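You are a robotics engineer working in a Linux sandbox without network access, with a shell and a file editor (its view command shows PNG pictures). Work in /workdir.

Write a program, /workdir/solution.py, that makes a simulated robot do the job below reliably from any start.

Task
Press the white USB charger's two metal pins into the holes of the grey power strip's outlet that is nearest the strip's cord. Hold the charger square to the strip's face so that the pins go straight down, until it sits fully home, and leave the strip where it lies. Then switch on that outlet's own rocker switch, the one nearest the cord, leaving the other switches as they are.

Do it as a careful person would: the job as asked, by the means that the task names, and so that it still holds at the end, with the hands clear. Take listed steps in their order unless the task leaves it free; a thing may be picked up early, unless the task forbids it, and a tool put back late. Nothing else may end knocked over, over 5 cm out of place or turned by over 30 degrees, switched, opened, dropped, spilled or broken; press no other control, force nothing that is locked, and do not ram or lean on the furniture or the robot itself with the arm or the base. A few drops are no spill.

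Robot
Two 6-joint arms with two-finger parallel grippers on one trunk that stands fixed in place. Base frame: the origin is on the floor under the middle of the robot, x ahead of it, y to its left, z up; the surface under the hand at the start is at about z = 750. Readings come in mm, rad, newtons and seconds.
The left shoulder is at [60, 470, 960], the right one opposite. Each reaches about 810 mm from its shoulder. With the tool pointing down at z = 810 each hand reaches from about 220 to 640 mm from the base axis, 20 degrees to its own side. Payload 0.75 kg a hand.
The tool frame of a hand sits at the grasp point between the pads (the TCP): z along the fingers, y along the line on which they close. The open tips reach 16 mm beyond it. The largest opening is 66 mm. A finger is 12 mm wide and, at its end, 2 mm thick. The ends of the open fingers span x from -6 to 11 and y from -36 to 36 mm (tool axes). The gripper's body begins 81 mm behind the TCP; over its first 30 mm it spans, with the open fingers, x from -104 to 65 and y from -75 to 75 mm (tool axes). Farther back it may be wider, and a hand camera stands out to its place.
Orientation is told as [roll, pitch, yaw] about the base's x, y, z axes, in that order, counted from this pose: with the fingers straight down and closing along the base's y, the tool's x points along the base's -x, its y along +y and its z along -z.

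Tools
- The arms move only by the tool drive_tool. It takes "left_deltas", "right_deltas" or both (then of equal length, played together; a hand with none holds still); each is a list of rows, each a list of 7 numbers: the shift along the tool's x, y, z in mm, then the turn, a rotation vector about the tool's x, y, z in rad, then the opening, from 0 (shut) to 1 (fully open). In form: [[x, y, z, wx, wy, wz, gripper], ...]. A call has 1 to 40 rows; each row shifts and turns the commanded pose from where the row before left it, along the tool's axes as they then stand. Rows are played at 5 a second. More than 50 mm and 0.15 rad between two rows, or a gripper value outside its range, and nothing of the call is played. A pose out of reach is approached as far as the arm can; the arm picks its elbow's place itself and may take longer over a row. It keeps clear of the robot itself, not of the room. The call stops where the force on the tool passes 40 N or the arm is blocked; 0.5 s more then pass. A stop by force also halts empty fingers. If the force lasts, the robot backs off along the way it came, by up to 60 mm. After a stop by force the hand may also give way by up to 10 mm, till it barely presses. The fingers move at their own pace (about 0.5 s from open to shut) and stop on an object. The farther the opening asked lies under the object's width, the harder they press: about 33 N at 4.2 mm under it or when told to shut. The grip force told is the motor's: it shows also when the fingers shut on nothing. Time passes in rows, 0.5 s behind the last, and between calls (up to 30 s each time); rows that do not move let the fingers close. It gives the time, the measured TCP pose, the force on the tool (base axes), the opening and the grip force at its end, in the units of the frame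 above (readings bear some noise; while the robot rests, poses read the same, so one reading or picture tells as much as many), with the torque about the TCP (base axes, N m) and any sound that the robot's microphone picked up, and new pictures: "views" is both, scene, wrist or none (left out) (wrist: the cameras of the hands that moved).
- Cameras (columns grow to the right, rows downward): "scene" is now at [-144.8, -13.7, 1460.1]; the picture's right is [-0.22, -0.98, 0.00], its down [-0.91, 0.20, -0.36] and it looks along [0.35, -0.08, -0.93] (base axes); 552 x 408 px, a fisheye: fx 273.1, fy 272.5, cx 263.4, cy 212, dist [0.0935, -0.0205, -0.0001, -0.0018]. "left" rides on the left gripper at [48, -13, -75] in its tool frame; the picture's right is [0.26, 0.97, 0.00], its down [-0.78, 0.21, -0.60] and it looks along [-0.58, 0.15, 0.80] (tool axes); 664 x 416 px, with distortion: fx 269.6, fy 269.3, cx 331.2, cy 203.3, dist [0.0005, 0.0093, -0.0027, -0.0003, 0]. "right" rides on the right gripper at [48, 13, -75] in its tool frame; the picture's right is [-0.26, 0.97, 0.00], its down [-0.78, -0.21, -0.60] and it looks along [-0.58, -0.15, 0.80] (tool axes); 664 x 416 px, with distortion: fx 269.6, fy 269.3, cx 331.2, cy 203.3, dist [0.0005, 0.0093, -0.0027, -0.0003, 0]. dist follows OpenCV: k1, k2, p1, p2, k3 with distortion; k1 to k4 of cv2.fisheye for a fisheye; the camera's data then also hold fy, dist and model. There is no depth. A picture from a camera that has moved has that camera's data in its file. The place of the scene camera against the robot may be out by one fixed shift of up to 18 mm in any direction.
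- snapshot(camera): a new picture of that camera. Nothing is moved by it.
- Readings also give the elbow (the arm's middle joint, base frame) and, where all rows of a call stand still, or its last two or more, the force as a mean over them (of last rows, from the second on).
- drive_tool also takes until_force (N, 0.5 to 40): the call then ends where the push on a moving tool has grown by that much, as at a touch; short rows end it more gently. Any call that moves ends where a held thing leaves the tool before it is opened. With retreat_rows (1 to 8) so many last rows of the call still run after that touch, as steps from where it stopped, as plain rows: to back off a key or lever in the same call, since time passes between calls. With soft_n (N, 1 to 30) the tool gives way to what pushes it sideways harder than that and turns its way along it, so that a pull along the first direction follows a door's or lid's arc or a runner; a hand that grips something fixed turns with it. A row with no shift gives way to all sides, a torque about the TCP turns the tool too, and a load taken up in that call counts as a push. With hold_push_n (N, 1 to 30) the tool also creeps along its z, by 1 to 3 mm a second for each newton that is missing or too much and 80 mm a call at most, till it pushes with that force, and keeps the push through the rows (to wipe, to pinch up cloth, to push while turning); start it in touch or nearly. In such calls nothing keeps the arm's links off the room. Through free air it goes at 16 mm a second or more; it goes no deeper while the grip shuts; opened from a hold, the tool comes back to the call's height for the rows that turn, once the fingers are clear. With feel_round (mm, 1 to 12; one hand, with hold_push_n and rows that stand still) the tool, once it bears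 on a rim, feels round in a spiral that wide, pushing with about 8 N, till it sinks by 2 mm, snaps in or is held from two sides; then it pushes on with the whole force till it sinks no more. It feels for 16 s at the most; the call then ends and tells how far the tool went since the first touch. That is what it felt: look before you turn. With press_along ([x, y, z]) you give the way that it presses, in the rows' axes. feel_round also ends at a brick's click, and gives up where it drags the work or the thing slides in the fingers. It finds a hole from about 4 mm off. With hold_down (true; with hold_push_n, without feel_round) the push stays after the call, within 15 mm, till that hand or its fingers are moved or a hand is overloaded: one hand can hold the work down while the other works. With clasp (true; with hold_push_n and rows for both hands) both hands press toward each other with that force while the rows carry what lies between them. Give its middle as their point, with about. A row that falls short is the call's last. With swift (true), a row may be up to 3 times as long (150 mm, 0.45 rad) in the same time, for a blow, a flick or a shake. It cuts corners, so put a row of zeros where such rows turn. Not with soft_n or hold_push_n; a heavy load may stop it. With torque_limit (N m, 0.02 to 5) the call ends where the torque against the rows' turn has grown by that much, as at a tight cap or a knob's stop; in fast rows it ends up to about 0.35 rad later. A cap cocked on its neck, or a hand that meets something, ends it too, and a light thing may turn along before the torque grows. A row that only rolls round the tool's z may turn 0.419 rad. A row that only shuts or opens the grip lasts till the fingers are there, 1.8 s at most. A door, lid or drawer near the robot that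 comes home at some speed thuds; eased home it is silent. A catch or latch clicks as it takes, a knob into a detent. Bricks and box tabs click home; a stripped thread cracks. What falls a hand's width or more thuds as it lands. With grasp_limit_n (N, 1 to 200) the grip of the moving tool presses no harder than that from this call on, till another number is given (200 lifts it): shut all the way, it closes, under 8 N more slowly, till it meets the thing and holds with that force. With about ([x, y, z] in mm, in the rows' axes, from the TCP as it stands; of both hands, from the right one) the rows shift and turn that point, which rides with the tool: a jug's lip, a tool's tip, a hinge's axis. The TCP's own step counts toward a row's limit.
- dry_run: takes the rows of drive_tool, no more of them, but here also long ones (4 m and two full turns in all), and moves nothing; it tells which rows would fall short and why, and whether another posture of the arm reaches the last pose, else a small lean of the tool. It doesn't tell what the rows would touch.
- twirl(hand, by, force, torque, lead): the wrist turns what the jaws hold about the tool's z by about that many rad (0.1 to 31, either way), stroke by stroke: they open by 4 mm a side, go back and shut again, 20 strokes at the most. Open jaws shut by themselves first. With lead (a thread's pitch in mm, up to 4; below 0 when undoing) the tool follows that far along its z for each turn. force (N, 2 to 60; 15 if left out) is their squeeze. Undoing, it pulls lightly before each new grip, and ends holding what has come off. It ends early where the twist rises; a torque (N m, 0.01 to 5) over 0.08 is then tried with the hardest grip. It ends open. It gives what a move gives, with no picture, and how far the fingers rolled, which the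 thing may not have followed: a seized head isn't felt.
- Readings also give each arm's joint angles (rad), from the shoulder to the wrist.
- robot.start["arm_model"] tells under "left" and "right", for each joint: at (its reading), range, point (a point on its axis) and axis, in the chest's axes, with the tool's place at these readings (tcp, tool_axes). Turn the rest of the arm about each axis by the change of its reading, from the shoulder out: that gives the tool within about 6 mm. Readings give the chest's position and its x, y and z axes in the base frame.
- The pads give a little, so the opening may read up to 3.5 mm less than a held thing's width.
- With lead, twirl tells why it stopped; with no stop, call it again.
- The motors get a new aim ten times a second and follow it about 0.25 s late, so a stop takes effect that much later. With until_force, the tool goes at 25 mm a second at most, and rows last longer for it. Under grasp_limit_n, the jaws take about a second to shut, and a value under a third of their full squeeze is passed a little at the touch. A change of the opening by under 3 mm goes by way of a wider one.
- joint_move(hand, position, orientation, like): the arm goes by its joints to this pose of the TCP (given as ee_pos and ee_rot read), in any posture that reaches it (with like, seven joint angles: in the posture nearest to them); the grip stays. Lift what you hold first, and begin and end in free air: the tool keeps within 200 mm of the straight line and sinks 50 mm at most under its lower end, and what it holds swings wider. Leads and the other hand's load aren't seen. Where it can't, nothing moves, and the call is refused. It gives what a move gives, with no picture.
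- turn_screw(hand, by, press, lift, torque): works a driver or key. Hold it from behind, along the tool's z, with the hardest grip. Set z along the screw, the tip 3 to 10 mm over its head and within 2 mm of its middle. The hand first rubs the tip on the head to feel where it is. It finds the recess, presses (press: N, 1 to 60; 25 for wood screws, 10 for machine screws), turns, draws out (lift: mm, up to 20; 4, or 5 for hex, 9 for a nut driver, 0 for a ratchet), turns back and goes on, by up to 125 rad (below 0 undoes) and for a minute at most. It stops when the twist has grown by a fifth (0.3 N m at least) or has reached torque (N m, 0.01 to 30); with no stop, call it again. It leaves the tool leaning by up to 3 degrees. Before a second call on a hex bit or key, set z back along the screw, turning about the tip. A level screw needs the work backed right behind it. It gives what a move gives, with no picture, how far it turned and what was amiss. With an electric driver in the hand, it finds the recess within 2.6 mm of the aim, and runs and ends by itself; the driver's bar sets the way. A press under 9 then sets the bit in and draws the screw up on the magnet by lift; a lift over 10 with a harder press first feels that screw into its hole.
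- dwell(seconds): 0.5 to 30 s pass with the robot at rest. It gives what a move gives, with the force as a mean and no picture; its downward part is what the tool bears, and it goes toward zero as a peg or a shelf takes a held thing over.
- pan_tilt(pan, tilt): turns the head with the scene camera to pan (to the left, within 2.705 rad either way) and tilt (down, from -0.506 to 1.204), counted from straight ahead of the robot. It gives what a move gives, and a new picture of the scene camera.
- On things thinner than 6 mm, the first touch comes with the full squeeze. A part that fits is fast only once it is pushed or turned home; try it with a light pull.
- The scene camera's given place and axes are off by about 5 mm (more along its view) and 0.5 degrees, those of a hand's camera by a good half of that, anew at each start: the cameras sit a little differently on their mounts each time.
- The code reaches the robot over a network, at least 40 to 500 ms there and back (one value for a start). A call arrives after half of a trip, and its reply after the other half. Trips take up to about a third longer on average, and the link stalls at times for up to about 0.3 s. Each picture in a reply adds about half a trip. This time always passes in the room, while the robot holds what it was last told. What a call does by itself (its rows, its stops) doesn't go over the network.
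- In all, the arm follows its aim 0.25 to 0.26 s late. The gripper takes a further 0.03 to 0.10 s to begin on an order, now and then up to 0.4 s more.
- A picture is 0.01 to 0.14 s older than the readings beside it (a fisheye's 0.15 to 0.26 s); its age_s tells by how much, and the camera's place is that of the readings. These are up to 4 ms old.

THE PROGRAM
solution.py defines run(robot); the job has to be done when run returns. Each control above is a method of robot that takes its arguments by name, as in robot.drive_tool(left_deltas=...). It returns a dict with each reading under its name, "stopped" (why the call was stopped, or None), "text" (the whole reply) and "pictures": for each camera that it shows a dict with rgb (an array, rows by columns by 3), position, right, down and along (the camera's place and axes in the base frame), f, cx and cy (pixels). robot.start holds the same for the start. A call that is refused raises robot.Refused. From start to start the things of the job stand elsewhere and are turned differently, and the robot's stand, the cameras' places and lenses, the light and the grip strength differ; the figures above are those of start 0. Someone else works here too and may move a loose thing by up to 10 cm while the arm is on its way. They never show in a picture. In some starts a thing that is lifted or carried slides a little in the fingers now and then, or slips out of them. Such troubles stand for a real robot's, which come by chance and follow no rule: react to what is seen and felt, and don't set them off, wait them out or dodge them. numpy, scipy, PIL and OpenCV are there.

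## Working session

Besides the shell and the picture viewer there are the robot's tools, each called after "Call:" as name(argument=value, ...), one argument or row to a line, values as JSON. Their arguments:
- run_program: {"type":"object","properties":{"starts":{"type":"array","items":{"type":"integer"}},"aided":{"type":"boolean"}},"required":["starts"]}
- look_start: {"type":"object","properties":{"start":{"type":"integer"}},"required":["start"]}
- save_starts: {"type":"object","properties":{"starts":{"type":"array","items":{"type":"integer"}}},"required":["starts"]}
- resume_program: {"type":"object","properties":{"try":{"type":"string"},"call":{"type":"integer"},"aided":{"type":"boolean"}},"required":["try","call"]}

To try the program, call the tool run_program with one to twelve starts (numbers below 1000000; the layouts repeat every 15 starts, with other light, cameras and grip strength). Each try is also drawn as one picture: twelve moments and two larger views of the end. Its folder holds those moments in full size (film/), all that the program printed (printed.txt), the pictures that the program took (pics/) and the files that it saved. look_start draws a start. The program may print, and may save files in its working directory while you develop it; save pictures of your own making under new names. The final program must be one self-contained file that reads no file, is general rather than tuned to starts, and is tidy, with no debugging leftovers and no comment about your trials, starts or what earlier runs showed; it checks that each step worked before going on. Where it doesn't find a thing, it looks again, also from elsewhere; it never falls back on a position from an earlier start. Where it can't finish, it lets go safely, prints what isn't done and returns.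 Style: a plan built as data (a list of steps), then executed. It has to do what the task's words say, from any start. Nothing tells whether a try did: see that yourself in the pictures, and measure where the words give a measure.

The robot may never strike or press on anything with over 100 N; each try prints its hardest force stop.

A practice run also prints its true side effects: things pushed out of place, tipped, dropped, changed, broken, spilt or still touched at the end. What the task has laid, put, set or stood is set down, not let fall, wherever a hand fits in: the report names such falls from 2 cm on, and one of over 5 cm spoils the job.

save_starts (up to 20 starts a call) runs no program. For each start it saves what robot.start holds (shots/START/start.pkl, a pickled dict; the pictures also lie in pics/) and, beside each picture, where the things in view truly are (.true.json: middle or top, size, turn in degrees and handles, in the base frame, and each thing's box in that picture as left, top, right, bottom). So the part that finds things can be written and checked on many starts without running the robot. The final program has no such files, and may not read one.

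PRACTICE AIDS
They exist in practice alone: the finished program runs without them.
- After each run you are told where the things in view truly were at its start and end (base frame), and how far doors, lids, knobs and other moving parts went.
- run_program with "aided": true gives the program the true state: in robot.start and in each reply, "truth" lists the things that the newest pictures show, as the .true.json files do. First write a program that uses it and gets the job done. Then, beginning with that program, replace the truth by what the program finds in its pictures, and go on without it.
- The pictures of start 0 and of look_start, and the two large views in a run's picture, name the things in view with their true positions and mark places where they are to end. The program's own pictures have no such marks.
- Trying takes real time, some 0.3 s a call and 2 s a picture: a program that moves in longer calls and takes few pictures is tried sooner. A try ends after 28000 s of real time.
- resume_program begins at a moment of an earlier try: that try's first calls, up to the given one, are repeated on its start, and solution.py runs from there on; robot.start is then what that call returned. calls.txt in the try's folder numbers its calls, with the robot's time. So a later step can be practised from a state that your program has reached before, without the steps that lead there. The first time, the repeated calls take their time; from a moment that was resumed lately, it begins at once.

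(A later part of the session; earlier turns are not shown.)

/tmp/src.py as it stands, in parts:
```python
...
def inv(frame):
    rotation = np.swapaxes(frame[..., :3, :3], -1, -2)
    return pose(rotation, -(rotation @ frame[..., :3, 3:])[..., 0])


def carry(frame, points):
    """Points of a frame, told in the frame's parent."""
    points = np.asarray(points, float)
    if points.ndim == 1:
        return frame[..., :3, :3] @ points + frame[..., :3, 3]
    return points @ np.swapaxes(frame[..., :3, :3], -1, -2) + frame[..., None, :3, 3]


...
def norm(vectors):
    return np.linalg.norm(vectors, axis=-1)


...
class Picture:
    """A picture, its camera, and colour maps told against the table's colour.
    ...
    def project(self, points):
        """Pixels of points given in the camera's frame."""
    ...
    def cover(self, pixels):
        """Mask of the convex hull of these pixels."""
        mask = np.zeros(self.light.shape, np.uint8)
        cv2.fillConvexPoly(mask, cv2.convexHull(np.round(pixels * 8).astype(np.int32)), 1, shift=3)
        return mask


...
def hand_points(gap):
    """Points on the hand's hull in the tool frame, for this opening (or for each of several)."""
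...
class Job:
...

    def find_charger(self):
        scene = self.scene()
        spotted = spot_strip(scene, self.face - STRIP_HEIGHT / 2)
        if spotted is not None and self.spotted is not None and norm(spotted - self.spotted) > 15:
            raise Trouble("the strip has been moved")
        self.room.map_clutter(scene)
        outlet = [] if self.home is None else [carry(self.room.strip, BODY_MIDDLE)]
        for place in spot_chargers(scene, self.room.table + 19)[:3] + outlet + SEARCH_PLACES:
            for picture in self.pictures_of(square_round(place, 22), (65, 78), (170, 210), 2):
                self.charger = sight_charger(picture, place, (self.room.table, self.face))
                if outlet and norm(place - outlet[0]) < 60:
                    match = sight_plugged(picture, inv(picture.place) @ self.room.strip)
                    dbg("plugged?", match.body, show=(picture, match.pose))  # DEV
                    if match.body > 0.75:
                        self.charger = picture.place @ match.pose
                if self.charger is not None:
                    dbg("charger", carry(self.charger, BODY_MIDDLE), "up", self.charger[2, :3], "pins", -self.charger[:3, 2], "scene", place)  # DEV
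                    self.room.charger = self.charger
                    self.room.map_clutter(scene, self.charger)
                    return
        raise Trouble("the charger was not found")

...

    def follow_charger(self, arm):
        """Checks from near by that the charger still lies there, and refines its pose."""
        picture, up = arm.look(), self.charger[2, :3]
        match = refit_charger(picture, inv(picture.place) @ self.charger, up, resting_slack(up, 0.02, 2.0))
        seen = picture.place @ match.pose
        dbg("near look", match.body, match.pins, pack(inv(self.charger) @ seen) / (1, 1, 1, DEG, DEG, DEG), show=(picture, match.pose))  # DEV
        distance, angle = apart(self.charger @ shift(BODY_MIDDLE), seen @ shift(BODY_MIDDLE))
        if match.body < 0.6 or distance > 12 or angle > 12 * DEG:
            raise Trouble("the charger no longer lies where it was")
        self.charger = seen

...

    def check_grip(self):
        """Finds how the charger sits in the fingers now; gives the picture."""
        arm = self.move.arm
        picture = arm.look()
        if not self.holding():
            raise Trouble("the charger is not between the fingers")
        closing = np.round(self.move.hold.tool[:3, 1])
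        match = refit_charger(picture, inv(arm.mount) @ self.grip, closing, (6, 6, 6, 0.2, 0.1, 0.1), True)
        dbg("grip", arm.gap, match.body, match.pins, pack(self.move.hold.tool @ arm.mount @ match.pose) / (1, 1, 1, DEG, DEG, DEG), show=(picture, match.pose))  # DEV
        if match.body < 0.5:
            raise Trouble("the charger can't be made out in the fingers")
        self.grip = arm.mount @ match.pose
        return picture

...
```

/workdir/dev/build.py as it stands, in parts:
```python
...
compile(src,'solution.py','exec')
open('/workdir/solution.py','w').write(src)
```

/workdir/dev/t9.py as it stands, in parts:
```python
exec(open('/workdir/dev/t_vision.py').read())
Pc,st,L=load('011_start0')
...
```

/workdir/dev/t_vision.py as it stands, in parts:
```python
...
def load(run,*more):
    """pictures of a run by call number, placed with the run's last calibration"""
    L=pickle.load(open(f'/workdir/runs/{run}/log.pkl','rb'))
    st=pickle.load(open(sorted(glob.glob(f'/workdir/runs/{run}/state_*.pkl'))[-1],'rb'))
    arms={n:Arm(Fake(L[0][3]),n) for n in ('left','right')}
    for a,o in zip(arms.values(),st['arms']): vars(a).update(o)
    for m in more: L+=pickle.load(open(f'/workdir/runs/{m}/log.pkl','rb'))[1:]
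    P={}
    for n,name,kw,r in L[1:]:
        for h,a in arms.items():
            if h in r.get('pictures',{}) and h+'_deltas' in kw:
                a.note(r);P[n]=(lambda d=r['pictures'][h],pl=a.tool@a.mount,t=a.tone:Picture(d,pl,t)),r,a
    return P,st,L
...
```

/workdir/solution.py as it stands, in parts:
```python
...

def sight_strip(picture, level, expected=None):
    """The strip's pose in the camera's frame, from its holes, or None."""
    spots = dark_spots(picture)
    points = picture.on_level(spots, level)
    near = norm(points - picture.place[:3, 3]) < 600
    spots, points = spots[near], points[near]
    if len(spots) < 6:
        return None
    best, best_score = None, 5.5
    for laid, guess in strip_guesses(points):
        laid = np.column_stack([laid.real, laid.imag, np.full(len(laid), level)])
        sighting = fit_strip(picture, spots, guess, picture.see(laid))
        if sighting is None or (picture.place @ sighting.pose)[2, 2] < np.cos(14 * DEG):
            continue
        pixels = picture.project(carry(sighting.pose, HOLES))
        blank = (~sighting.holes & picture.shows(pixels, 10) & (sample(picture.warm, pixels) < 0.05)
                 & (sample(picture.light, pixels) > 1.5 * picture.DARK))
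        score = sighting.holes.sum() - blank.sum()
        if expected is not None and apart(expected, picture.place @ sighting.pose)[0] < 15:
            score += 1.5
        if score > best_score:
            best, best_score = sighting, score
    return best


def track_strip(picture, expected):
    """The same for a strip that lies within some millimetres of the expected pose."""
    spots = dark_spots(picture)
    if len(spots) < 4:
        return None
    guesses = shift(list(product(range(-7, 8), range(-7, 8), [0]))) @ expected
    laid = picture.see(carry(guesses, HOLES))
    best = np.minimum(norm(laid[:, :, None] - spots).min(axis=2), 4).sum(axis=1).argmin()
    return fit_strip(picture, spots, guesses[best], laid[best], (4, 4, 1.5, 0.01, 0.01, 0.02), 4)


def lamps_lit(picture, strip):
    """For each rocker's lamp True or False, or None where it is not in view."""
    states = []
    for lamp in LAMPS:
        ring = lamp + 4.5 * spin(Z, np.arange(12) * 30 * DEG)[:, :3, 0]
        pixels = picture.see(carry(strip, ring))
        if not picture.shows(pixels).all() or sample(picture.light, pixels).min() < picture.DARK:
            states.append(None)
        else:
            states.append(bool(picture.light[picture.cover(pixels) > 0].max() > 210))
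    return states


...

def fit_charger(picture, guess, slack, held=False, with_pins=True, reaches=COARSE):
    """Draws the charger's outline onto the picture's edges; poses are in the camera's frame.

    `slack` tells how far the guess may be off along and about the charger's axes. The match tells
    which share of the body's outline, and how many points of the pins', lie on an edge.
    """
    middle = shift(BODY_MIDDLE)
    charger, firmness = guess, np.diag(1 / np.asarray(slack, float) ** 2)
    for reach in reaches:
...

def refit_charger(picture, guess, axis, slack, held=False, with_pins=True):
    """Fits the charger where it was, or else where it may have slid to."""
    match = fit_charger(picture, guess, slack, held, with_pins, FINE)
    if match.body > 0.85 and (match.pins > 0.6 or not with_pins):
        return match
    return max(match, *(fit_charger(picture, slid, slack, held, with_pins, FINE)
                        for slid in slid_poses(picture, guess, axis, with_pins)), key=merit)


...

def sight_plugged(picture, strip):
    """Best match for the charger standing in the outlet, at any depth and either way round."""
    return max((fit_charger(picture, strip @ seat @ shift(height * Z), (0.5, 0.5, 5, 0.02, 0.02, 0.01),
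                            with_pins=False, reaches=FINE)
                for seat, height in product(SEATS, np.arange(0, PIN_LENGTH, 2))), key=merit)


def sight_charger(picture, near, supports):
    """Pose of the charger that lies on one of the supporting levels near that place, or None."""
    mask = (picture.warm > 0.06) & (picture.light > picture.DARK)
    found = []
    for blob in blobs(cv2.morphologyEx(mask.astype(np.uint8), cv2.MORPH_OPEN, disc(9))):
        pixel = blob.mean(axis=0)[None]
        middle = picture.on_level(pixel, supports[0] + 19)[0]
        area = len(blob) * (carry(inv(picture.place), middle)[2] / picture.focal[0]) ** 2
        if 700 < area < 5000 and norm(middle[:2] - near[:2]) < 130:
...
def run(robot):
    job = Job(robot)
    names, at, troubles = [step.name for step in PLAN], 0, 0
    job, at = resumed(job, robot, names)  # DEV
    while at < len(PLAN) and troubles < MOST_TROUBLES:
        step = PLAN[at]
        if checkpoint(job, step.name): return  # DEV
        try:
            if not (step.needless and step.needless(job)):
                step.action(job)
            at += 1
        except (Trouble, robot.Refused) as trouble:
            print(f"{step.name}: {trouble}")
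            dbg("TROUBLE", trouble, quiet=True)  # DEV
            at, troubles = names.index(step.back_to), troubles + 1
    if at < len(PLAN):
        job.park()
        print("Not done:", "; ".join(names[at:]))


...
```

```bash
cd /workdir; head -60 runs/012_start16/debug.txt | cut -c1-220 | grep -v "way\|travel"; ls runs/012_start16 | head -80
```

```text
[0] == find the strip
[11] == calibrate the arms
[42] calibrated 12 misfit 1.58 strip [341.27 -28.68 782.21] -0.86
[42] left [-0.2  -0.04 -0.03 -1.09  0.57  1.85] [ 1.34 -1.97  2.22 -0.06 -0.05 -0.1 ]
[42] right [ 0.97  0.17  0.1  -0.61 -2.89 -1.31] [ 4.16 -1.38 -1.34  0.16  0.04 -0.08]
[42] scene error [-5.44  6.08  0.  ]
[42] == find the charger
[49]    sighted [0.55 0.75 0.41 0.6  0.66 0.   0.66 0.   0.66 0.   0.5  0.95 0.54 0.93 0.61 0.   0.61 0.   0.62 0.  ]
[51]    sighted [0.65 1.   0.66 0.   0.67 0.   0.67 0.   0.64 0.  ]
[51] charger [ 366.22 -108.95  767.58] up [-0.    1.   -0.02] pins [-0.07 -1.    0.02] scene [ 368.69 -110.96  768.21]
[51] == lay the charger handy
[51] move right [ 0.02  0.24 -0.97] 58.00 0.00 (array([300. ,  60. , 768.2]), array([-0.26, -0.97, -0.  ]))
[54]      glide right [ 0.05 -1.84 -3.63] 0.48 dq [-1.91  6.45  2.14 -2.66 -2.04  3.34] lag [ -1.   -34.9  -10.34  12.55  -0.33  -2.16]
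[55]      glide right [ 0.79 -0.66 -0.84] 0.42 dq [  0.79   1.53  -0.18 -10.01  -2.2    5.37] lag [  0.51 -37.51 -10.58  13.16   0.28  -4.52]
[56] near look 0.52 1.00 [-0.46  0.35 -0.49  0.06 -0.59  0.46]
[56] TROUBLE the charger no longer lies where it was
[56] == find the charger
calls.txt
debug.txt
film
film.png
log.pkl
pics
printed.txt
seen_049.jpg
seen_051.jpg
seen_056.jpg
seen_063.jpg
seen_068.jpg
seen_075.jpg
seen_077.jpg
seen_082.jpg
seen_089.jpg
seen_094.jpg
seen_101.jpg
seen_106.jpg
seen_113.jpg
seen_118.jpg
seen_125.jpg
seen_130.jpg
seen_137.jpg
seen_142.jpg
seen_149.jpg
seen_153.jpg
seen_161.jpg
seen_163.jpg
seen_167.jpg
seen_174.jpg
seen_179.jpg
seen_186.jpg
seen_191.jpg
solution.py
state_000.pkl
state_011.pkl
state_042.pkl
state_051.pkl
state_056.pkl
state_063.pkl
state_068.pkl
state_077.pkl
state_082.pkl
state_089.pkl
state_094.pkl
state_101.pkl
state_106.pkl
state_113.pkl
state_118.pkl
state_125.pkl
state_130.pkl
state_137.pkl
state_142.pkl
state_149.pkl
state_153.pkl
state_163.pkl
state_167.pkl
state_174.pkl
state_179.pkl
state_186.pkl
```

View /workdir/runs/012_start16/seen_056.jpg

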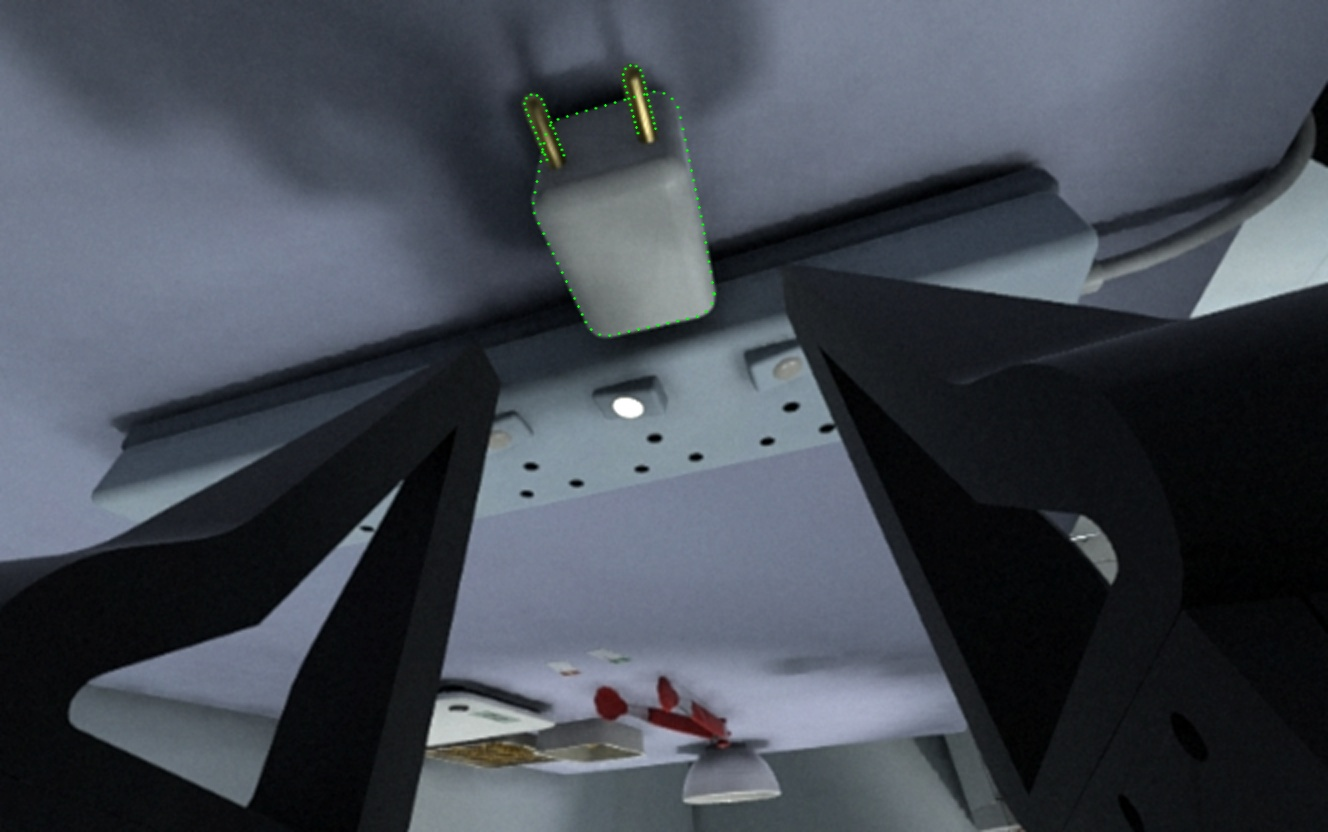

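View /workdir/runs/012_start16/seen_051.jpg

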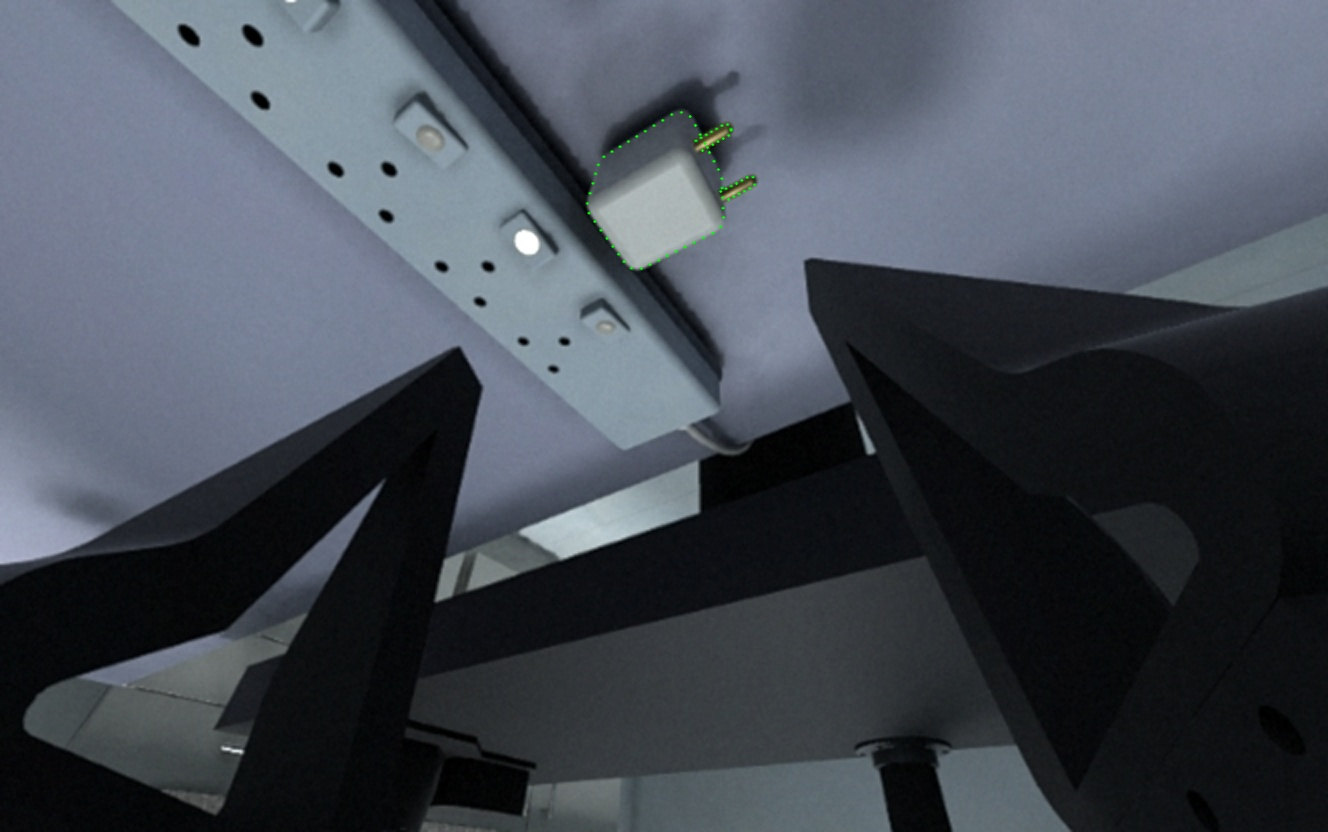

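```bash
cd /workdir; grep "near look\|charger \[\|\] move" runs/012_start16/debug.txt | cut -c1-200
```

```text
[51] charger [ 366.22 -108.95  767.58] up [-0.    1.   -0.02] pins [-0.07 -1.    0.02] scene [ 368.69 -110.96  768.21]
[51] move right [ 0.02  0.24 -0.97] 58.00 0.00 (array([300. ,  60. , 768.2]), array([-0.26, -0.97, -0.  ]))
[56] near look 0.52 1.00 [-0.46  0.35 -0.49  0.06 -0.59  0.46]
[63] charger [ 367.11 -109.39  767.7 ] up [0.01 1.   0.01] pins [-0.07 -1.   -0.01] scene [ 368.64 -111.39  768.21]
[63] move right [ 0.01  0.27 -0.96] 58.00 0.00 (array([300. ,  60. , 768.2]), array([-0.26, -0.97, -0.  ]))
[68] near look 0.44 0.96 [ 0.46  0.58  0.3   0.18 -0.55 -0.  ]
[77] charger [ 366.74 -108.97  767.56] up [-0.    1.   -0.02] pins [-0.06 -1.    0.02] scene [ 368.69 -111.68  768.21]
[77] move right [ 0.02  0.24 -0.97] 58.00 0.00 (array([300. ,  60. , 768.2]), array([-0.26, -0.97, -0.  ]))
[82] near look 0.44 0.98 [ 0.18  0.72 -0.52 -0.07 -0.74  0.2 ]
[89] charger [ 367.06 -109.15  767.99] up [0.01 1.   0.01] pins [-0.07 -1.   -0.01] scene [ 368.55 -110.41  768.21]
[89] move right [ 0.01  0.27 -0.96] 58.00 0.00 (array([300. ,  60. , 768.2]), array([-0.26, -0.97, -0.  ]))
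[94] near look 0.45 1.00 [ 0.57  0.39 -0.19  0.67 -0.59  0.04]
[101] charger [ 367.1  -109.44  767.76] up [0.01 1.   0.02] pins [-0.06 -1.   -0.02] scene [ 369.53 -111.48  768.21]
[101] move right [ 0.01  0.27 -0.96] 58.00 0.00 (array([300. ,  60. , 768.2]), array([-0.26, -0.97, -0.  ]))
[106] near look 0.52 0.98 [ 0.47  0.7   0.25  0.41 -0.71  0.05]
[113] charger [ 367.1  -109.34  767.93] up [0.01 1.   0.02] pins [-0.07 -1.   -0.02] scene [ 368.53 -111.47  768.21]
[113] move right [ 0.01  0.28 -0.96] 58.00 0.00 (array([300. ,  60. , 768.2]), array([-0.26, -0.97, -0.  ]))
[118] near look 0.54 0.98 [ 0.56  0.62  0.43  0.56 -0.64 -0.15]
[125] charger [ 367.2  -110.08  769.56] up [ 0.   -1.   -0.04] pins [-0.01 -1.    0.04] scene [ 368.37 -111.55  768.21]
[125] move right [ 0.01  0.68 -0.73] 58.00 0.00 (array([325. , 120. , 769.2]), array([-0., -0.,  1.]))
[130] near look 0.42 0.63 [-3.5  -4.4   1.7  -0.96  2.85  0.9 ]
[137] charger [ 367.38 -110.07  769.52] up [ 0.   -1.   -0.04] pins [-0.01 -1.    0.04] scene [ 368.43 -111.43  768.21]
[137] move right [ 0.01  0.68 -0.73] 58.00 0.00 (array([325. , 120. , 769.2]), array([-0., -0.,  1.]))
[142] near look 0.56 0.45 [-2.89 -1.77  1.3  -0.23  5.47  1.9 ]
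[149] charger [ 366.29 -108.66  767.53] up [-0.    1.   -0.02] pins [-0.06 -1.    0.02] scene [ 368.4  -111.41  768.21]
[149] move right [ 0.02  0.24 -0.97] 58.00 0.00 (array([300. ,  60. , 768.2]), array([-0.26, -0.97, -0.  ]))
[153] near look 0.49 1.00 [-0.22  0.59 -0.56 -0.02 -0.79  0.52]
[163] charger [ 366.2  -108.66  767.58] up [ 0.    1.   -0.02] pins [-0.07 -1.    0.02] scene [ 368.37 -111.63  768.21]
[163] move right [ 0.01  0.24 -0.97] 58.00 0.00 (array([300. ,  60. , 768.2]), array([-0.26, -0.97, -0.  ]))
[167] near look 0.46 0.98 [-0.56  0.96 -0.76  0.24 -0.62  0.1 ]
[174] charger [ 366.97 -109.99  769.48] up [-0.   -1.   -0.04] pins [-0.01 -1.    0.04] scene [ 369.1  -111.21  768.21]
[174] move right [ 0.01  0.68 -0.73] 58.00 0.00 (array([325. , 120. , 769.2]), array([-0., -0.,  1.]))
[179] near look 0.41 0.57 [-3.14 -1.92  1.09 -0.46  6.18  2.18]
[186] charger [ 367.08 -110.09  769.68] up [-0.   -1.   -0.04] pins [-0.01 -1.    0.04] scene [ 368.99 -111.06  768.21]
[186] move right [ 0.01  0.68 -0.73] 58.00 0.00 (array([325. , 120. , 769.2]), array([-0., -0.,  1.]))
[191] near look 0.30 0.69 [-3.18 -5.43  1.65 -0.99  2.35  0.76]
```

```bash
cd /workdir; cat > dev/t10.py <<'E'
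import pickle,glob,sys,numpy as np
for d in sorted(sum((glob.glob(f'/workdir/runs/{p}*') for p in sys.argv[1:]),[])):
    L=pickle.load(open(d+'/log.pkl','rb'))
    last={};out=[]
    for n,name,kw,r in L:
        for t in r.get('truth') or []:
            c=np.array(t.get('centre',t.get('top',[0,0,0])),float)
            k=t['name']
            if 'switch' in k: continue
            if k in last and np.linalg.norm(c-last[k][1])>6 and (k not in ('charger','USB charger') or len([o for o in out if 'harger' in o])<2):
                out.append(f"{k}: call {last[k][0]}->{n} {last[k][1]} -> {c}")
            last[k]=(n,c)
    print(d.split('/')[-1]);[print('    ',o) for o in out[:5]]
E
python3 dev/t10.py 011 012; grep -n "== take\|== lay\|== find the ch" runs/012_start20/debug.txt
```

```text
011_start0
     backing paper: call 1->1 [ 469. -263.  750.] -> [585. 270. 750.]
     backing paper: call 1->2 [585. 270. 750.] -> [ 469. -263.  750.]
     backing paper: call 2->2 [ 469. -263.  750.] -> [585. 270. 750.]
     pillow biscuit: call 3->3 [ 409. -479.  755.] -> [ 440. -484.  767.]
     pillow biscuit: call 3->3 [ 440. -484.  767.] -> [ 434. -506.  765.]
011_start3
     pillow biscuit: call 0->0 [ 444. -506.  755.] -> [ 449. -486.  755.]
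     pillow biscuit: call 0->0 [ 449. -486.  755.] -> [ 434. -467.  755.]
     pillow biscuit: call 0->0 [ 434. -467.  755.] -> [ 434. -456.  765.]
     pillow biscuit: call 0->0 [ 434. -456.  765.] -> [ 454. -460.  755.]
     pillow biscuit: call 0->0 [ 454. -460.  755.] -> [ 432. -450.  755.]
011_start7
     backing paper: call 0->0 [ 369. -213.  750.] -> [485. 320. 750.]
     backing paper: call 0->0 [485. 320. 750.] -> [535. 335. 750.]
     backing paper: call 0->1 [535. 335. 750.] -> [ 369. -213.  750.]
     backing paper: call 1->1 [ 369. -213.  750.] -> [485. 320. 750.]
     backing paper: call 1->2 [485. 320. 750.] -> [ 369. -213.  750.]
012_start16
     pillow biscuit: call 0->0 [ 390. -484.  767.] -> [ 437. -496.  755.]
     pillow biscuit: call 0->0 [ 437. -496.  755.] -> [ 421. -505.  755.]
     pillow biscuit: call 0->1 [ 421. -505.  755.] -> [ 390. -484.  767.]
     pillow biscuit: call 1->1 [ 390. -484.  767.] -> [ 437. -496.  755.]
     pillow biscuit: call 1->1 [ 437. -496.  755.] -> [ 421. -505.  755.]
012_start17
     backing paper: call 0->0 [ 419. -213.  750.] -> [535. 320. 750.]
     backing paper: call 0->0 [535. 320. 750.] -> [585. 335. 750.]
     backing paper: call 0->1 [585. 335. 750.] -> [ 419. -213.  750.]
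     backing paper: call 1->1 [ 419. -213.  750.] -> [535. 320. 750.]
     pillow biscuit: call 1->1 [ 359. -429.  755.] -> [ 390. -434.  767.]
012_start19
     backing paper: call 0->0 [ 369. -163.  750.] -> [485. 370. 750.]
     pillow biscuit: call 0->0 [ 340. -384.  767.] -> [ 309. -379.  755.]
     pillow biscuit: call 0->0 [ 309. -379.  755.] -> [ 327. -385.  755.]
     backing paper: call 0->1 [485. 370. 750.] -> [ 369. -163.  750.]
     backing paper: call 1->1 [ 369. -163.  750.] -> [485. 370. 750.]
012_start20
     backing paper: call 0->0 [ 469. -213.  750.] -> [585. 320. 750.]
     backing paper: call 0->0 [585. 320. 750.] -> [635. 335. 750.]
     backing paper: call 0->1 [635. 335. 750.] -> [ 469. -213.  750.]
     backing paper: call 1->1 [ 469. -213.  750.] -> [585. 320. 750.]
     backing paper: call 1->2 [585. 320. 750.] -> [ 469. -213.  750.]
012_start21
     backing paper: call 0->0 [ 419. -163.  750.] -> [535. 370. 750.]
     backing paper: call 0->0 [535. 370. 750.] -> [585. 385. 750.]
     backing paper: call 0->1 [585. 385. 750.] -> [ 419. -163.  750.]
     backing paper: call 1->1 [ 419. -163.  750.] -> [535. 370. 750.]
     backing paper: call 1->1 [535. 370. 750.] -> [585. 385. 750.]
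012_start23
     backing paper: call 0->0 [ 419. -263.  750.] -> [535. 270. 750.]
     backing paper: call 0->0 [535. 270. 750.] -> [585. 285. 750.]
     backing paper: call 0->1 [585. 285. 750.] -> [ 419. -263.  750.]
     backing paper: call 1->1 [ 419. -263.  750.] -> [535. 270. 750.]
     backing paper: call 1->2 [535. 270. 750.] -> [ 419. -263.  750.]
012_start24
     pillow biscuit: call 0->0 [ 409. -479.  755.] -> [ 440. -484.  767.]
     pillow biscuit: call 0->0 [ 440. -484.  767.] -> [ 427. -485.  755.]
     pillow biscuit: call 0->1 [ 427. -485.  755.] -> [ 409. -479.  755.]
     pillow biscuit: call 1->1 [ 409. -479.  755.] -> [ 440. -484.  767.]
     pillow biscuit: call 1->1 [ 440. -484.  767.] -> [ 427. -485.  755.]
012_start25
     pillow biscuit: call 0->0 [ 409. -429.  755.] -> [ 440. -434.  767.]
     pillow biscuit: call 0->1 [ 440. -434.  767.] -> [ 409. -429.  755.]
     pillow biscuit: call 1->1 [ 409. -429.  755.] -> [ 440. -434.  767.]
     pillow biscuit: call 1->1 [ 440. -434.  767.] -> [ 427. -435.  755.]
     pillow biscuit: call 1->2 [ 427. -435.  755.] -> [ 409. -429.  755.]
012_start26
     pillow biscuit: call 0->0 [ 409. -479.  755.] -> [ 440. -484.  767.]
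     pillow biscuit: call 0->0 [ 440. -484.  767.] -> [ 427. -485.  755.]
     pillow biscuit: call 0->0 [ 427. -485.  755.] -> [ 434. -506.  765.]
     pillow biscuit: call 0->1 [ 434. -506.  765.] -> [ 409. -479.  755.]
     pillow biscuit: call 1->1 [ 409. -479.  755.] -> [ 440. -484.  767.]
012_start27
     backing paper: call 1->1 [ 419. -263.  750.] -> [535. 270. 750.]
     backing paper: call 1->1 [535. 270. 750.] -> [585. 285. 750.]
     backing paper: call 1->2 [585. 285. 750.] -> [ 419. -263.  750.]
     backing paper: call 2->2 [ 419. -263.  750.] -> [535. 270. 750.]
     backing paper: call 2->2 [535. 270. 750.] -> [585. 285. 750.]
012_start28
     backing paper: call 0->0 [535. 320. 750.] -> [ 419. -213.  750.]
     backing paper: call 0->0 [ 419. -213.  750.] -> [585. 335. 750.]
     backing paper: call 0->1 [585. 335. 750.] -> [ 419. -213.  750.]
     backing paper: call 1->1 [ 419. -213.  750.] -> [535. 320. 750.]
     backing paper: call 1->2 [535. 320. 750.] -> [ 419. -213.  750.]
012_start29
     backing paper: call 0->0 [ 419. -213.  750.] -> [535. 320. 750.]
     pillow biscuit: call 0->0 [ 359. -429.  755.] -> [ 390. -434.  767.]
     pillow biscuit: call 0->0 [ 390. -434.  767.] -> [ 377. -435.  755.]
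     backing paper: call 0->1 [535. 320. 750.] -> [ 419. -213.  750.]
     pillow biscuit: call 0->1 [ 377. -435.  755.] -> [ 359. -429.  755.]
39:[40] == find the charger
46:[48] == lay the charger handy
98:[107] == take the charger
```

```bash
cd /workdir; cat > dev/t10.py <<'E'
import pickle,glob,sys,numpy as np
for d in sorted(sum((glob.glob(f'/workdir/runs/{p}*') for p in sys.argv[1:]),[])):
    L=pickle.load(open(d+'/log.pkl','rb'))
    last={};out=[]
    for n,name,kw,r in L:
        for t in r.get('truth') or []:
            k=t['name']
            if not ('harger' in k or k=='power strip'): continue
            c=np.array(t.get('centre',t.get('top',[0,0,0])),float)
            if k in last and np.linalg.norm(c-last[k][1])>4 and len([o for o in out if k in o])<1:
                out.append(f"{k}: call {last[k][0]}->{n} {last[k][1]} -> {c}")
            last[k]=(n,c)
    print(d.split('/')[-1],out)
print(sorted({t['name'] for n,name,kw,r in L for t in r.get('truth') or []}))
E
python3 dev/t10.py 011 012; cat runs/012_start17/printed.txt | head -30; grep "grip\|TROUBLE\|==" runs/012_start17/debug.txt | head -50 | cut -c1-200
```

```text
011_start0 ['USB charger: call 63->64 [539. -43. 769.] -> [540. -44. 792.]']
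011_start3 ['USB charger: call 57->58 [510. -94. 769.] -> [510. -94. 792.]']
011_start7 ['USB charger: call 99->100 [368. -24. 769.] -> [368. -23. 792.]']
012_start16 []
012_start17 ['USB charger: call 69->70 [377. -33. 769.] -> [377. -34. 794.]', 'power strip: call 167->168 [460.  78. 766.] -> [461.  86. 766.]']
012_start19 ['USB charger: call 83->84 [500. -33. 770.] -> [500. -33. 791.]', 'power strip: call 179->180 [428.  97. 766.] -> [427. 102. 766.]']
012_start20 ['USB charger: call 59->60 [ 405. -116.  769.] -> [ 406. -117.  794.]']
012_start21 ['USB charger: call 58->59 [328. -20. 769.] -> [326. -22. 790.]']
012_start23 ['USB charger: call 61->62 [ 347. -149.  769.] -> [ 347. -150.  792.]']
012_start24 ['USB charger: call 56->57 [605. -91. 769.] -> [604. -91. 793.]']
012_start25 ['USB charger: call 60->61 [ 478. -129.  769.] -> [ 479. -125.  793.]']
012_start26 ['USB charger: call 68->69 [ 359. -134.  769.] -> [ 358. -135.  790.]', 'power strip: call 122->123 [521. -51. 766.] -> [518. -35. 770.]']
012_start27 ['USB charger: call 75->76 [498. -58. 769.] -> [495. -58. 792.]']
012_start28 ['USB charger: call 58->59 [344.   7. 770.] -> [345.   7. 793.]']
012_start29 ['USB charger: call 65->66 [536. -41. 769.] -> [534. -39. 789.]']
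['USB charger', 'backing paper', 'biscuit bag', 'blue marker cap', 'blue marker pen', 'chocolate tart', 'fifth outlet switch', 'first outlet switch', 'kitchen scale', 'mesh pen holder', 'mix label', 'pillow biscuit', 'power strip', 'sealer arm', 'sealer outlet switch', 'second outlet switch', 'sticky label', 'tart label', 'third outlet switch', 'tongs']
steer the pins over the holes: the strip is not seen where it was
press the charger in: the pins are not in the outlet
find the charger: the left arm fell short: stopped in row 33 (left hand): the force on the tool passed its limit at 40 N (the readings are from after the stop); the commanded pose is now the measured one
find the strip: the left arm fell short: stopped in row 5 (left hand): the force on the tool passed its limit at 40 N (the readings are from after the stop); the commanded pose is now the measured one
find the strip: the left arm fell short: stopped in row 6 (left hand): the force on the tool passed its limit at 40 N (the readings are from after the stop); the commanded pose is now the measured one
find the strip: the left arm fell short: stopped in row 6 (left hand): the force on the tool passed its limit at 40 N (the readings are from after the stop); the commanded pose is now the measured one
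find the strip: the left arm fell short: stopped in row 5 (left hand): the force on the tool passed its limit at 40 N (the readings are from after the stop); the commanded pose is now the measured one
find the strip: the left arm fell short: stopped in row 5 (left hand): the force on the tool passed its limit at 40 N (the readings are from after the stop); the commanded pose is now the measured one
find the strip: the left arm fell short: stopped in row 6 (left hand): the force on the tool passed its limit at 40 N (the readings are from after the stop); the commanded pose is now the measured one
find the strip: the left arm fell short: stopped in row 6 (left hand): the force on the tool passed its limit at 40 N (the readings are from after the stop); the commanded pose is now the measured one
find the strip: the left arm fell short: stopped in row 5 (left hand): the force on the tool passed its limit at 40 N (the readings are from after the stop); the commanded pose is now the measured one
find the strip: the left arm fell short: stopped in row 6 (left hand): the force on the tool passed its limit at 40 N (the readings are from after the stop); the commanded pose is now the measured one
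Traceback (most recent call last):
  File "solution.py", line 1627, in run
    _run(_Robot(robot))
    ~~~~^^^^^^^^^^^^^^^
  File "solution.py", line 1520, in run
    job.park()
    ~~~~~~~~^^
  File "solution.py", line 1177, in park
    self.free_hand()
    ~~~~~~~~~~~~~~^^
  File "solution.py", line 1171, in free_hand
    self.lay_down(self.charger)
    ~~~~~~~~~~~~~^^^^^^^^^^^^^^
  File "solution.py", line 1338, in lay_down
    self.bring_over(place, 30)
    ~~~~~~~~~~~~~~~^^^^^^^^^^^
  File "solution.py", line 1326, in bring_over
    arm.travel(self.room, joints[0], carry(self.grip, CHARGER_POINTS[::10]))
[0] == find the strip
[9] == calibrate the arms
[40] == find the charger
[55] == lay the charger handy
[71] grip 30.80 0.89 1.00 [ 0.5  -0.46 -0.87 -0.01 -0.01  0.25]
[73] grip 30.80 0.90 1.00 [ 0.47 -5.17 -0.41  2.13 -0.39 -0.88]
[86] == take the charger
[104] grip 31.00 0.92 1.00 [-0.15  0.15 -0.37  0.06  0.36 -0.09]
[104] == bring it to the outlet
[106] == steer the pins over the holes
[107] grip 30.80 0.95 1.00 [-0.27 -2.45  2.63 25.31  0.01  0.24]
[110] grip 30.80 0.81 1.00 [-0.32 -2.12  2.69 25.41  0.07 -0.21]
[110] TROUBLE the strip is not seen where it was
[110] == find the charger
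[115] grip 30.80 0.95 1.00 [ 0.07 -1.1   0.31  3.36  0.31  0.18]
[127] == lay the charger handy
[127] == take the charger
[143] grip 30.80 0.89 1.00 [-0.23 -0.04  0.44 -0.54  0.3  -0.  ]
[143] == bring it to the outlet
[145] == steer the pins over the holes
[146] grip 30.80 0.87 1.00 [-0.26 -0.16  0.51  3.94  0.12  0.38]
[148] grip 30.80 0.89 1.00 [-0.26 -0.09  0.51  4.04  0.11  0.35]
[156] grip 30.80 0.86 1.00 [-0.27 -0.04  0.51  4.06  0.08  0.13]
[156] == set the pins into the holes
[167] grip 30.80 0.53 1.00 [ -0.75 -15.88  -1.39 -21.72   0.13   0.87]
[167] == press the charger in
[173] grip 30.80 0.58 0.00 [ -0.92 -19.48  -0.17 -52.83   0.57   0.73]
[174] TROUBLE the pins are not in the outlet
[174] == find the charger
[177] TROUBLE the left arm fell short: stopped in row 33 (left hand): the force on the tool passed its limit at 40 N (the readings are from after the stop); the commanded pose is now the measured one
[177] == find the strip
[182] TROUBLE the left arm fell short: stopped in row 5 (left hand): the force on the tool passed its limit at 40 N (the readings are from after the stop); the commanded pose is now the measured one
[182] == find the strip
[185] TROUBLE the left arm fell short: stopped in row 6 (left hand): the force on the tool passed its limit at 40 N (the readings are from after the stop); the commanded pose is now the measured one
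[185] == find the strip
[188] TROUBLE the left arm fell short: stopped in row 6 (left hand): the force on the tool passed its limit at 40 N (the readings are from after the stop); the commanded pose is now the measured one
[188] == find the strip
[191] TROUBLE the left arm fell short: stopped in row 5 (left hand): the force on the tool passed its limit at 40 N (the readings are from after the stop); the commanded pose is now the measured one
[191] == find the strip
[194] TROUBLE the left arm fell short: stopped in row 5 (left hand): the force on the tool passed its limit at 40 N (the readings are from after the stop); the commanded pose is now the measured one
[194] == find the strip
[197] TROUBLE the left arm fell short: stopped in row 6 (left hand): the force on the tool passed its limit at 40 N (the readings are from after the stop); the commanded pose is now the measured one
[197] == find the strip
[200] TROUBLE the left arm fell short: stopped in row 6 (left hand): the force on the tool passed its limit at 40 N (the readings are from after the stop); the commanded pose is now the measured one
[200] == find the strip
[203] TROUBLE the left arm fell short: stopped in row 5 (left hand): the force on the tool passed its limit at 40 N (the readings are from after the stop); the commanded pose is now the measured one
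[203] == find the strip
[206] TROUBLE the left arm fell short: stopped in row 6 (left hand): the force on the tool passed its limit at 40 N (the readings are from after the stop); the commanded pose is now the measured one
```

```bash
cd /workdir; mkdir -p cases; cat > dev/replay.py <<'E'
"""replay.py RUN...: runs the run's own solution.py against its logged replies; saves the vision calls to cases/RUN.pkl"""
import sys,pickle,os,numpy as np,cv2
for run in sys.argv[1:]:
    d=f'/workdir/runs/{run}';L=pickle.load(open(d+'/log.pkl','rb'))
    G={};exec(compile(open(d+'/solution.py').read(),'sol','exec'),G)
    G['dbg']=lambda *a,**k:None;G['checkpoint']=lambda *a:None;G['print']=lambda *a,**k:None
    class End(BaseException):pass
    class R:
        Refused=type('Refused',(Exception,),{});start=L[0][3];n=0
        def __getattr__(s,name):
            def call(**kw):
                R.n+=1
                if R.n>=len(L) or L[R.n][1]!=name: raise End()
                return L[R.n][3]
            return call
    cases=[];depth=[0];cur={}
    look=G['Arm'].look
    def mylook(self):
        p=look(self);cur.update(gap=self.gap,mount=self.mount,hand=self.name);return p
    G['Arm'].look=mylook
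    def wrap(name):
        f=G[name]
        def g(picture,*a,**k):
            depth[0]+=1
            try:r=f(picture,*a,**k)
            finally:depth[0]-=1
            if depth[0]==0:
                caller=sys._getframe(1).f_code.co_name
                cases.append(dict(run=run,call=R.n,fn=name,caller=caller,data=picture.data,place=picture.place,tone=picture.tone,args=a,kw=k,result=tuple(r) if isinstance(r,tuple) else r,truth=[t for t in L[R.n][3].get('truth') or [] if t['name'] in ('USB charger','power strip')],**cur))
            return r
        G[name]=g
    for n in ('refit_charger','sight_charger','sight_plugged','track_strip','lamps_lit','sight_strip','fit_charger'):wrap(n)
    try:G['_run'](R())
    except End:print(run,'ended early at',R.n,'of',len(L))
    except Exception as e:print(run,'exc',repr(e)[:80])
    pickle.dump(cases,open(f'/workdir/cases/{run}.pkl','wb'));print(run,len(cases),flush=True)
E
(OMP_NUM_THREADS=1 python3 dev/replay.py 012_start16 012_start17 012_start19 012_start20 012_start21 012_start23 > /tmp/r1.txt 2>&1 &) ; OMP_NUM_THREADS=1 python3 dev/replay.py 012_start24 012_start25 012_start26 012_start27 012_start28 012_start29 011_start0 011_start3 011_start7; sleep 5; cat /tmp/r1.txt
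```

```text
012_start24 40
012_start25 136
012_start26 exc Trouble('the left arm fell short: stopped in row 6 (left hand): the force on the
012_start26 37
012_start27 46
012_start28 45
012_start29 68
011_start0 42
011_start3 44
011_start7 53
012_start16 41
012_start17 exc Trouble('the left arm fell short: stopped in row 6 (left hand): the force on the
012_start17 45
```

```bash
cd /workdir; sleep 45; cat /tmp/r1.txt; cat >> dev/t_vision.py <<'E'
def cases(pattern='*',**want):
    out=[]
    for f in sorted(glob.glob(f'/workdir/cases/{pattern}.pkl')):
        out+=[c for c in pickle.load(open(f,'rb')) if all(c[k] in (v if isinstance(v,tuple) else (v,)) for k,v in want.items())]
    return out
def pic(c):
    p=Picture(c['data'],c['place'],c['tone'])
    if hasattr(p,'mask_fingers'): p.mask_fingers(c['mount'],c['gap'])
    return p
def sheet(ims,cols,out):
    ims=ims+[0*ims[0]]*(-len(ims)%cols)
    cv2.imwrite(out,np.vstack([np.hstack(ims[i:i+cols]) for i in range(0,len(ims),cols)]))
E
cat > dev/t11.py <<'E'
exec(open('/workdir/dev/t_vision.py').read())
C=cases(caller=('follow_charger','check_grip','poke','find_charger'))
ims=[]
rng=np.random.default_rng(1)
for c in [C[i] for i in rng.choice(len(C),9)]:
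    p=pic(c);im=np.clip(p.rgb*2,0,255).astype(np.uint8)[...,::-1].copy()
    H=hand_points(c['gap'])[:70]
    H=H[H[:,2]>-60]
    for side in (-1,1):
        pts=carry(inv(c['mount']),H[np.sign(H[:,1]+1e-9*side)==side])
        m=p.cover(p.project(pts[pts[:,2]>5]))
        cs,_=cv2.findContours(m,0,1);cv2.drawContours(im,cs,-1,(0,255,0),1)
    cv2.putText(im,f"{c['run']} {c['call']} {c['gap']}",(5,15),0,.5,(0,255,255));ims.append(im)
sheet(ims,3,'/tmp/a.jpg')
E
python3 dev/t11.py
```

```text
012_start16 41
012_start17 exc Trouble('the left arm fell short: stopped in row 6 (left hand): the force on the
012_start17 45
```

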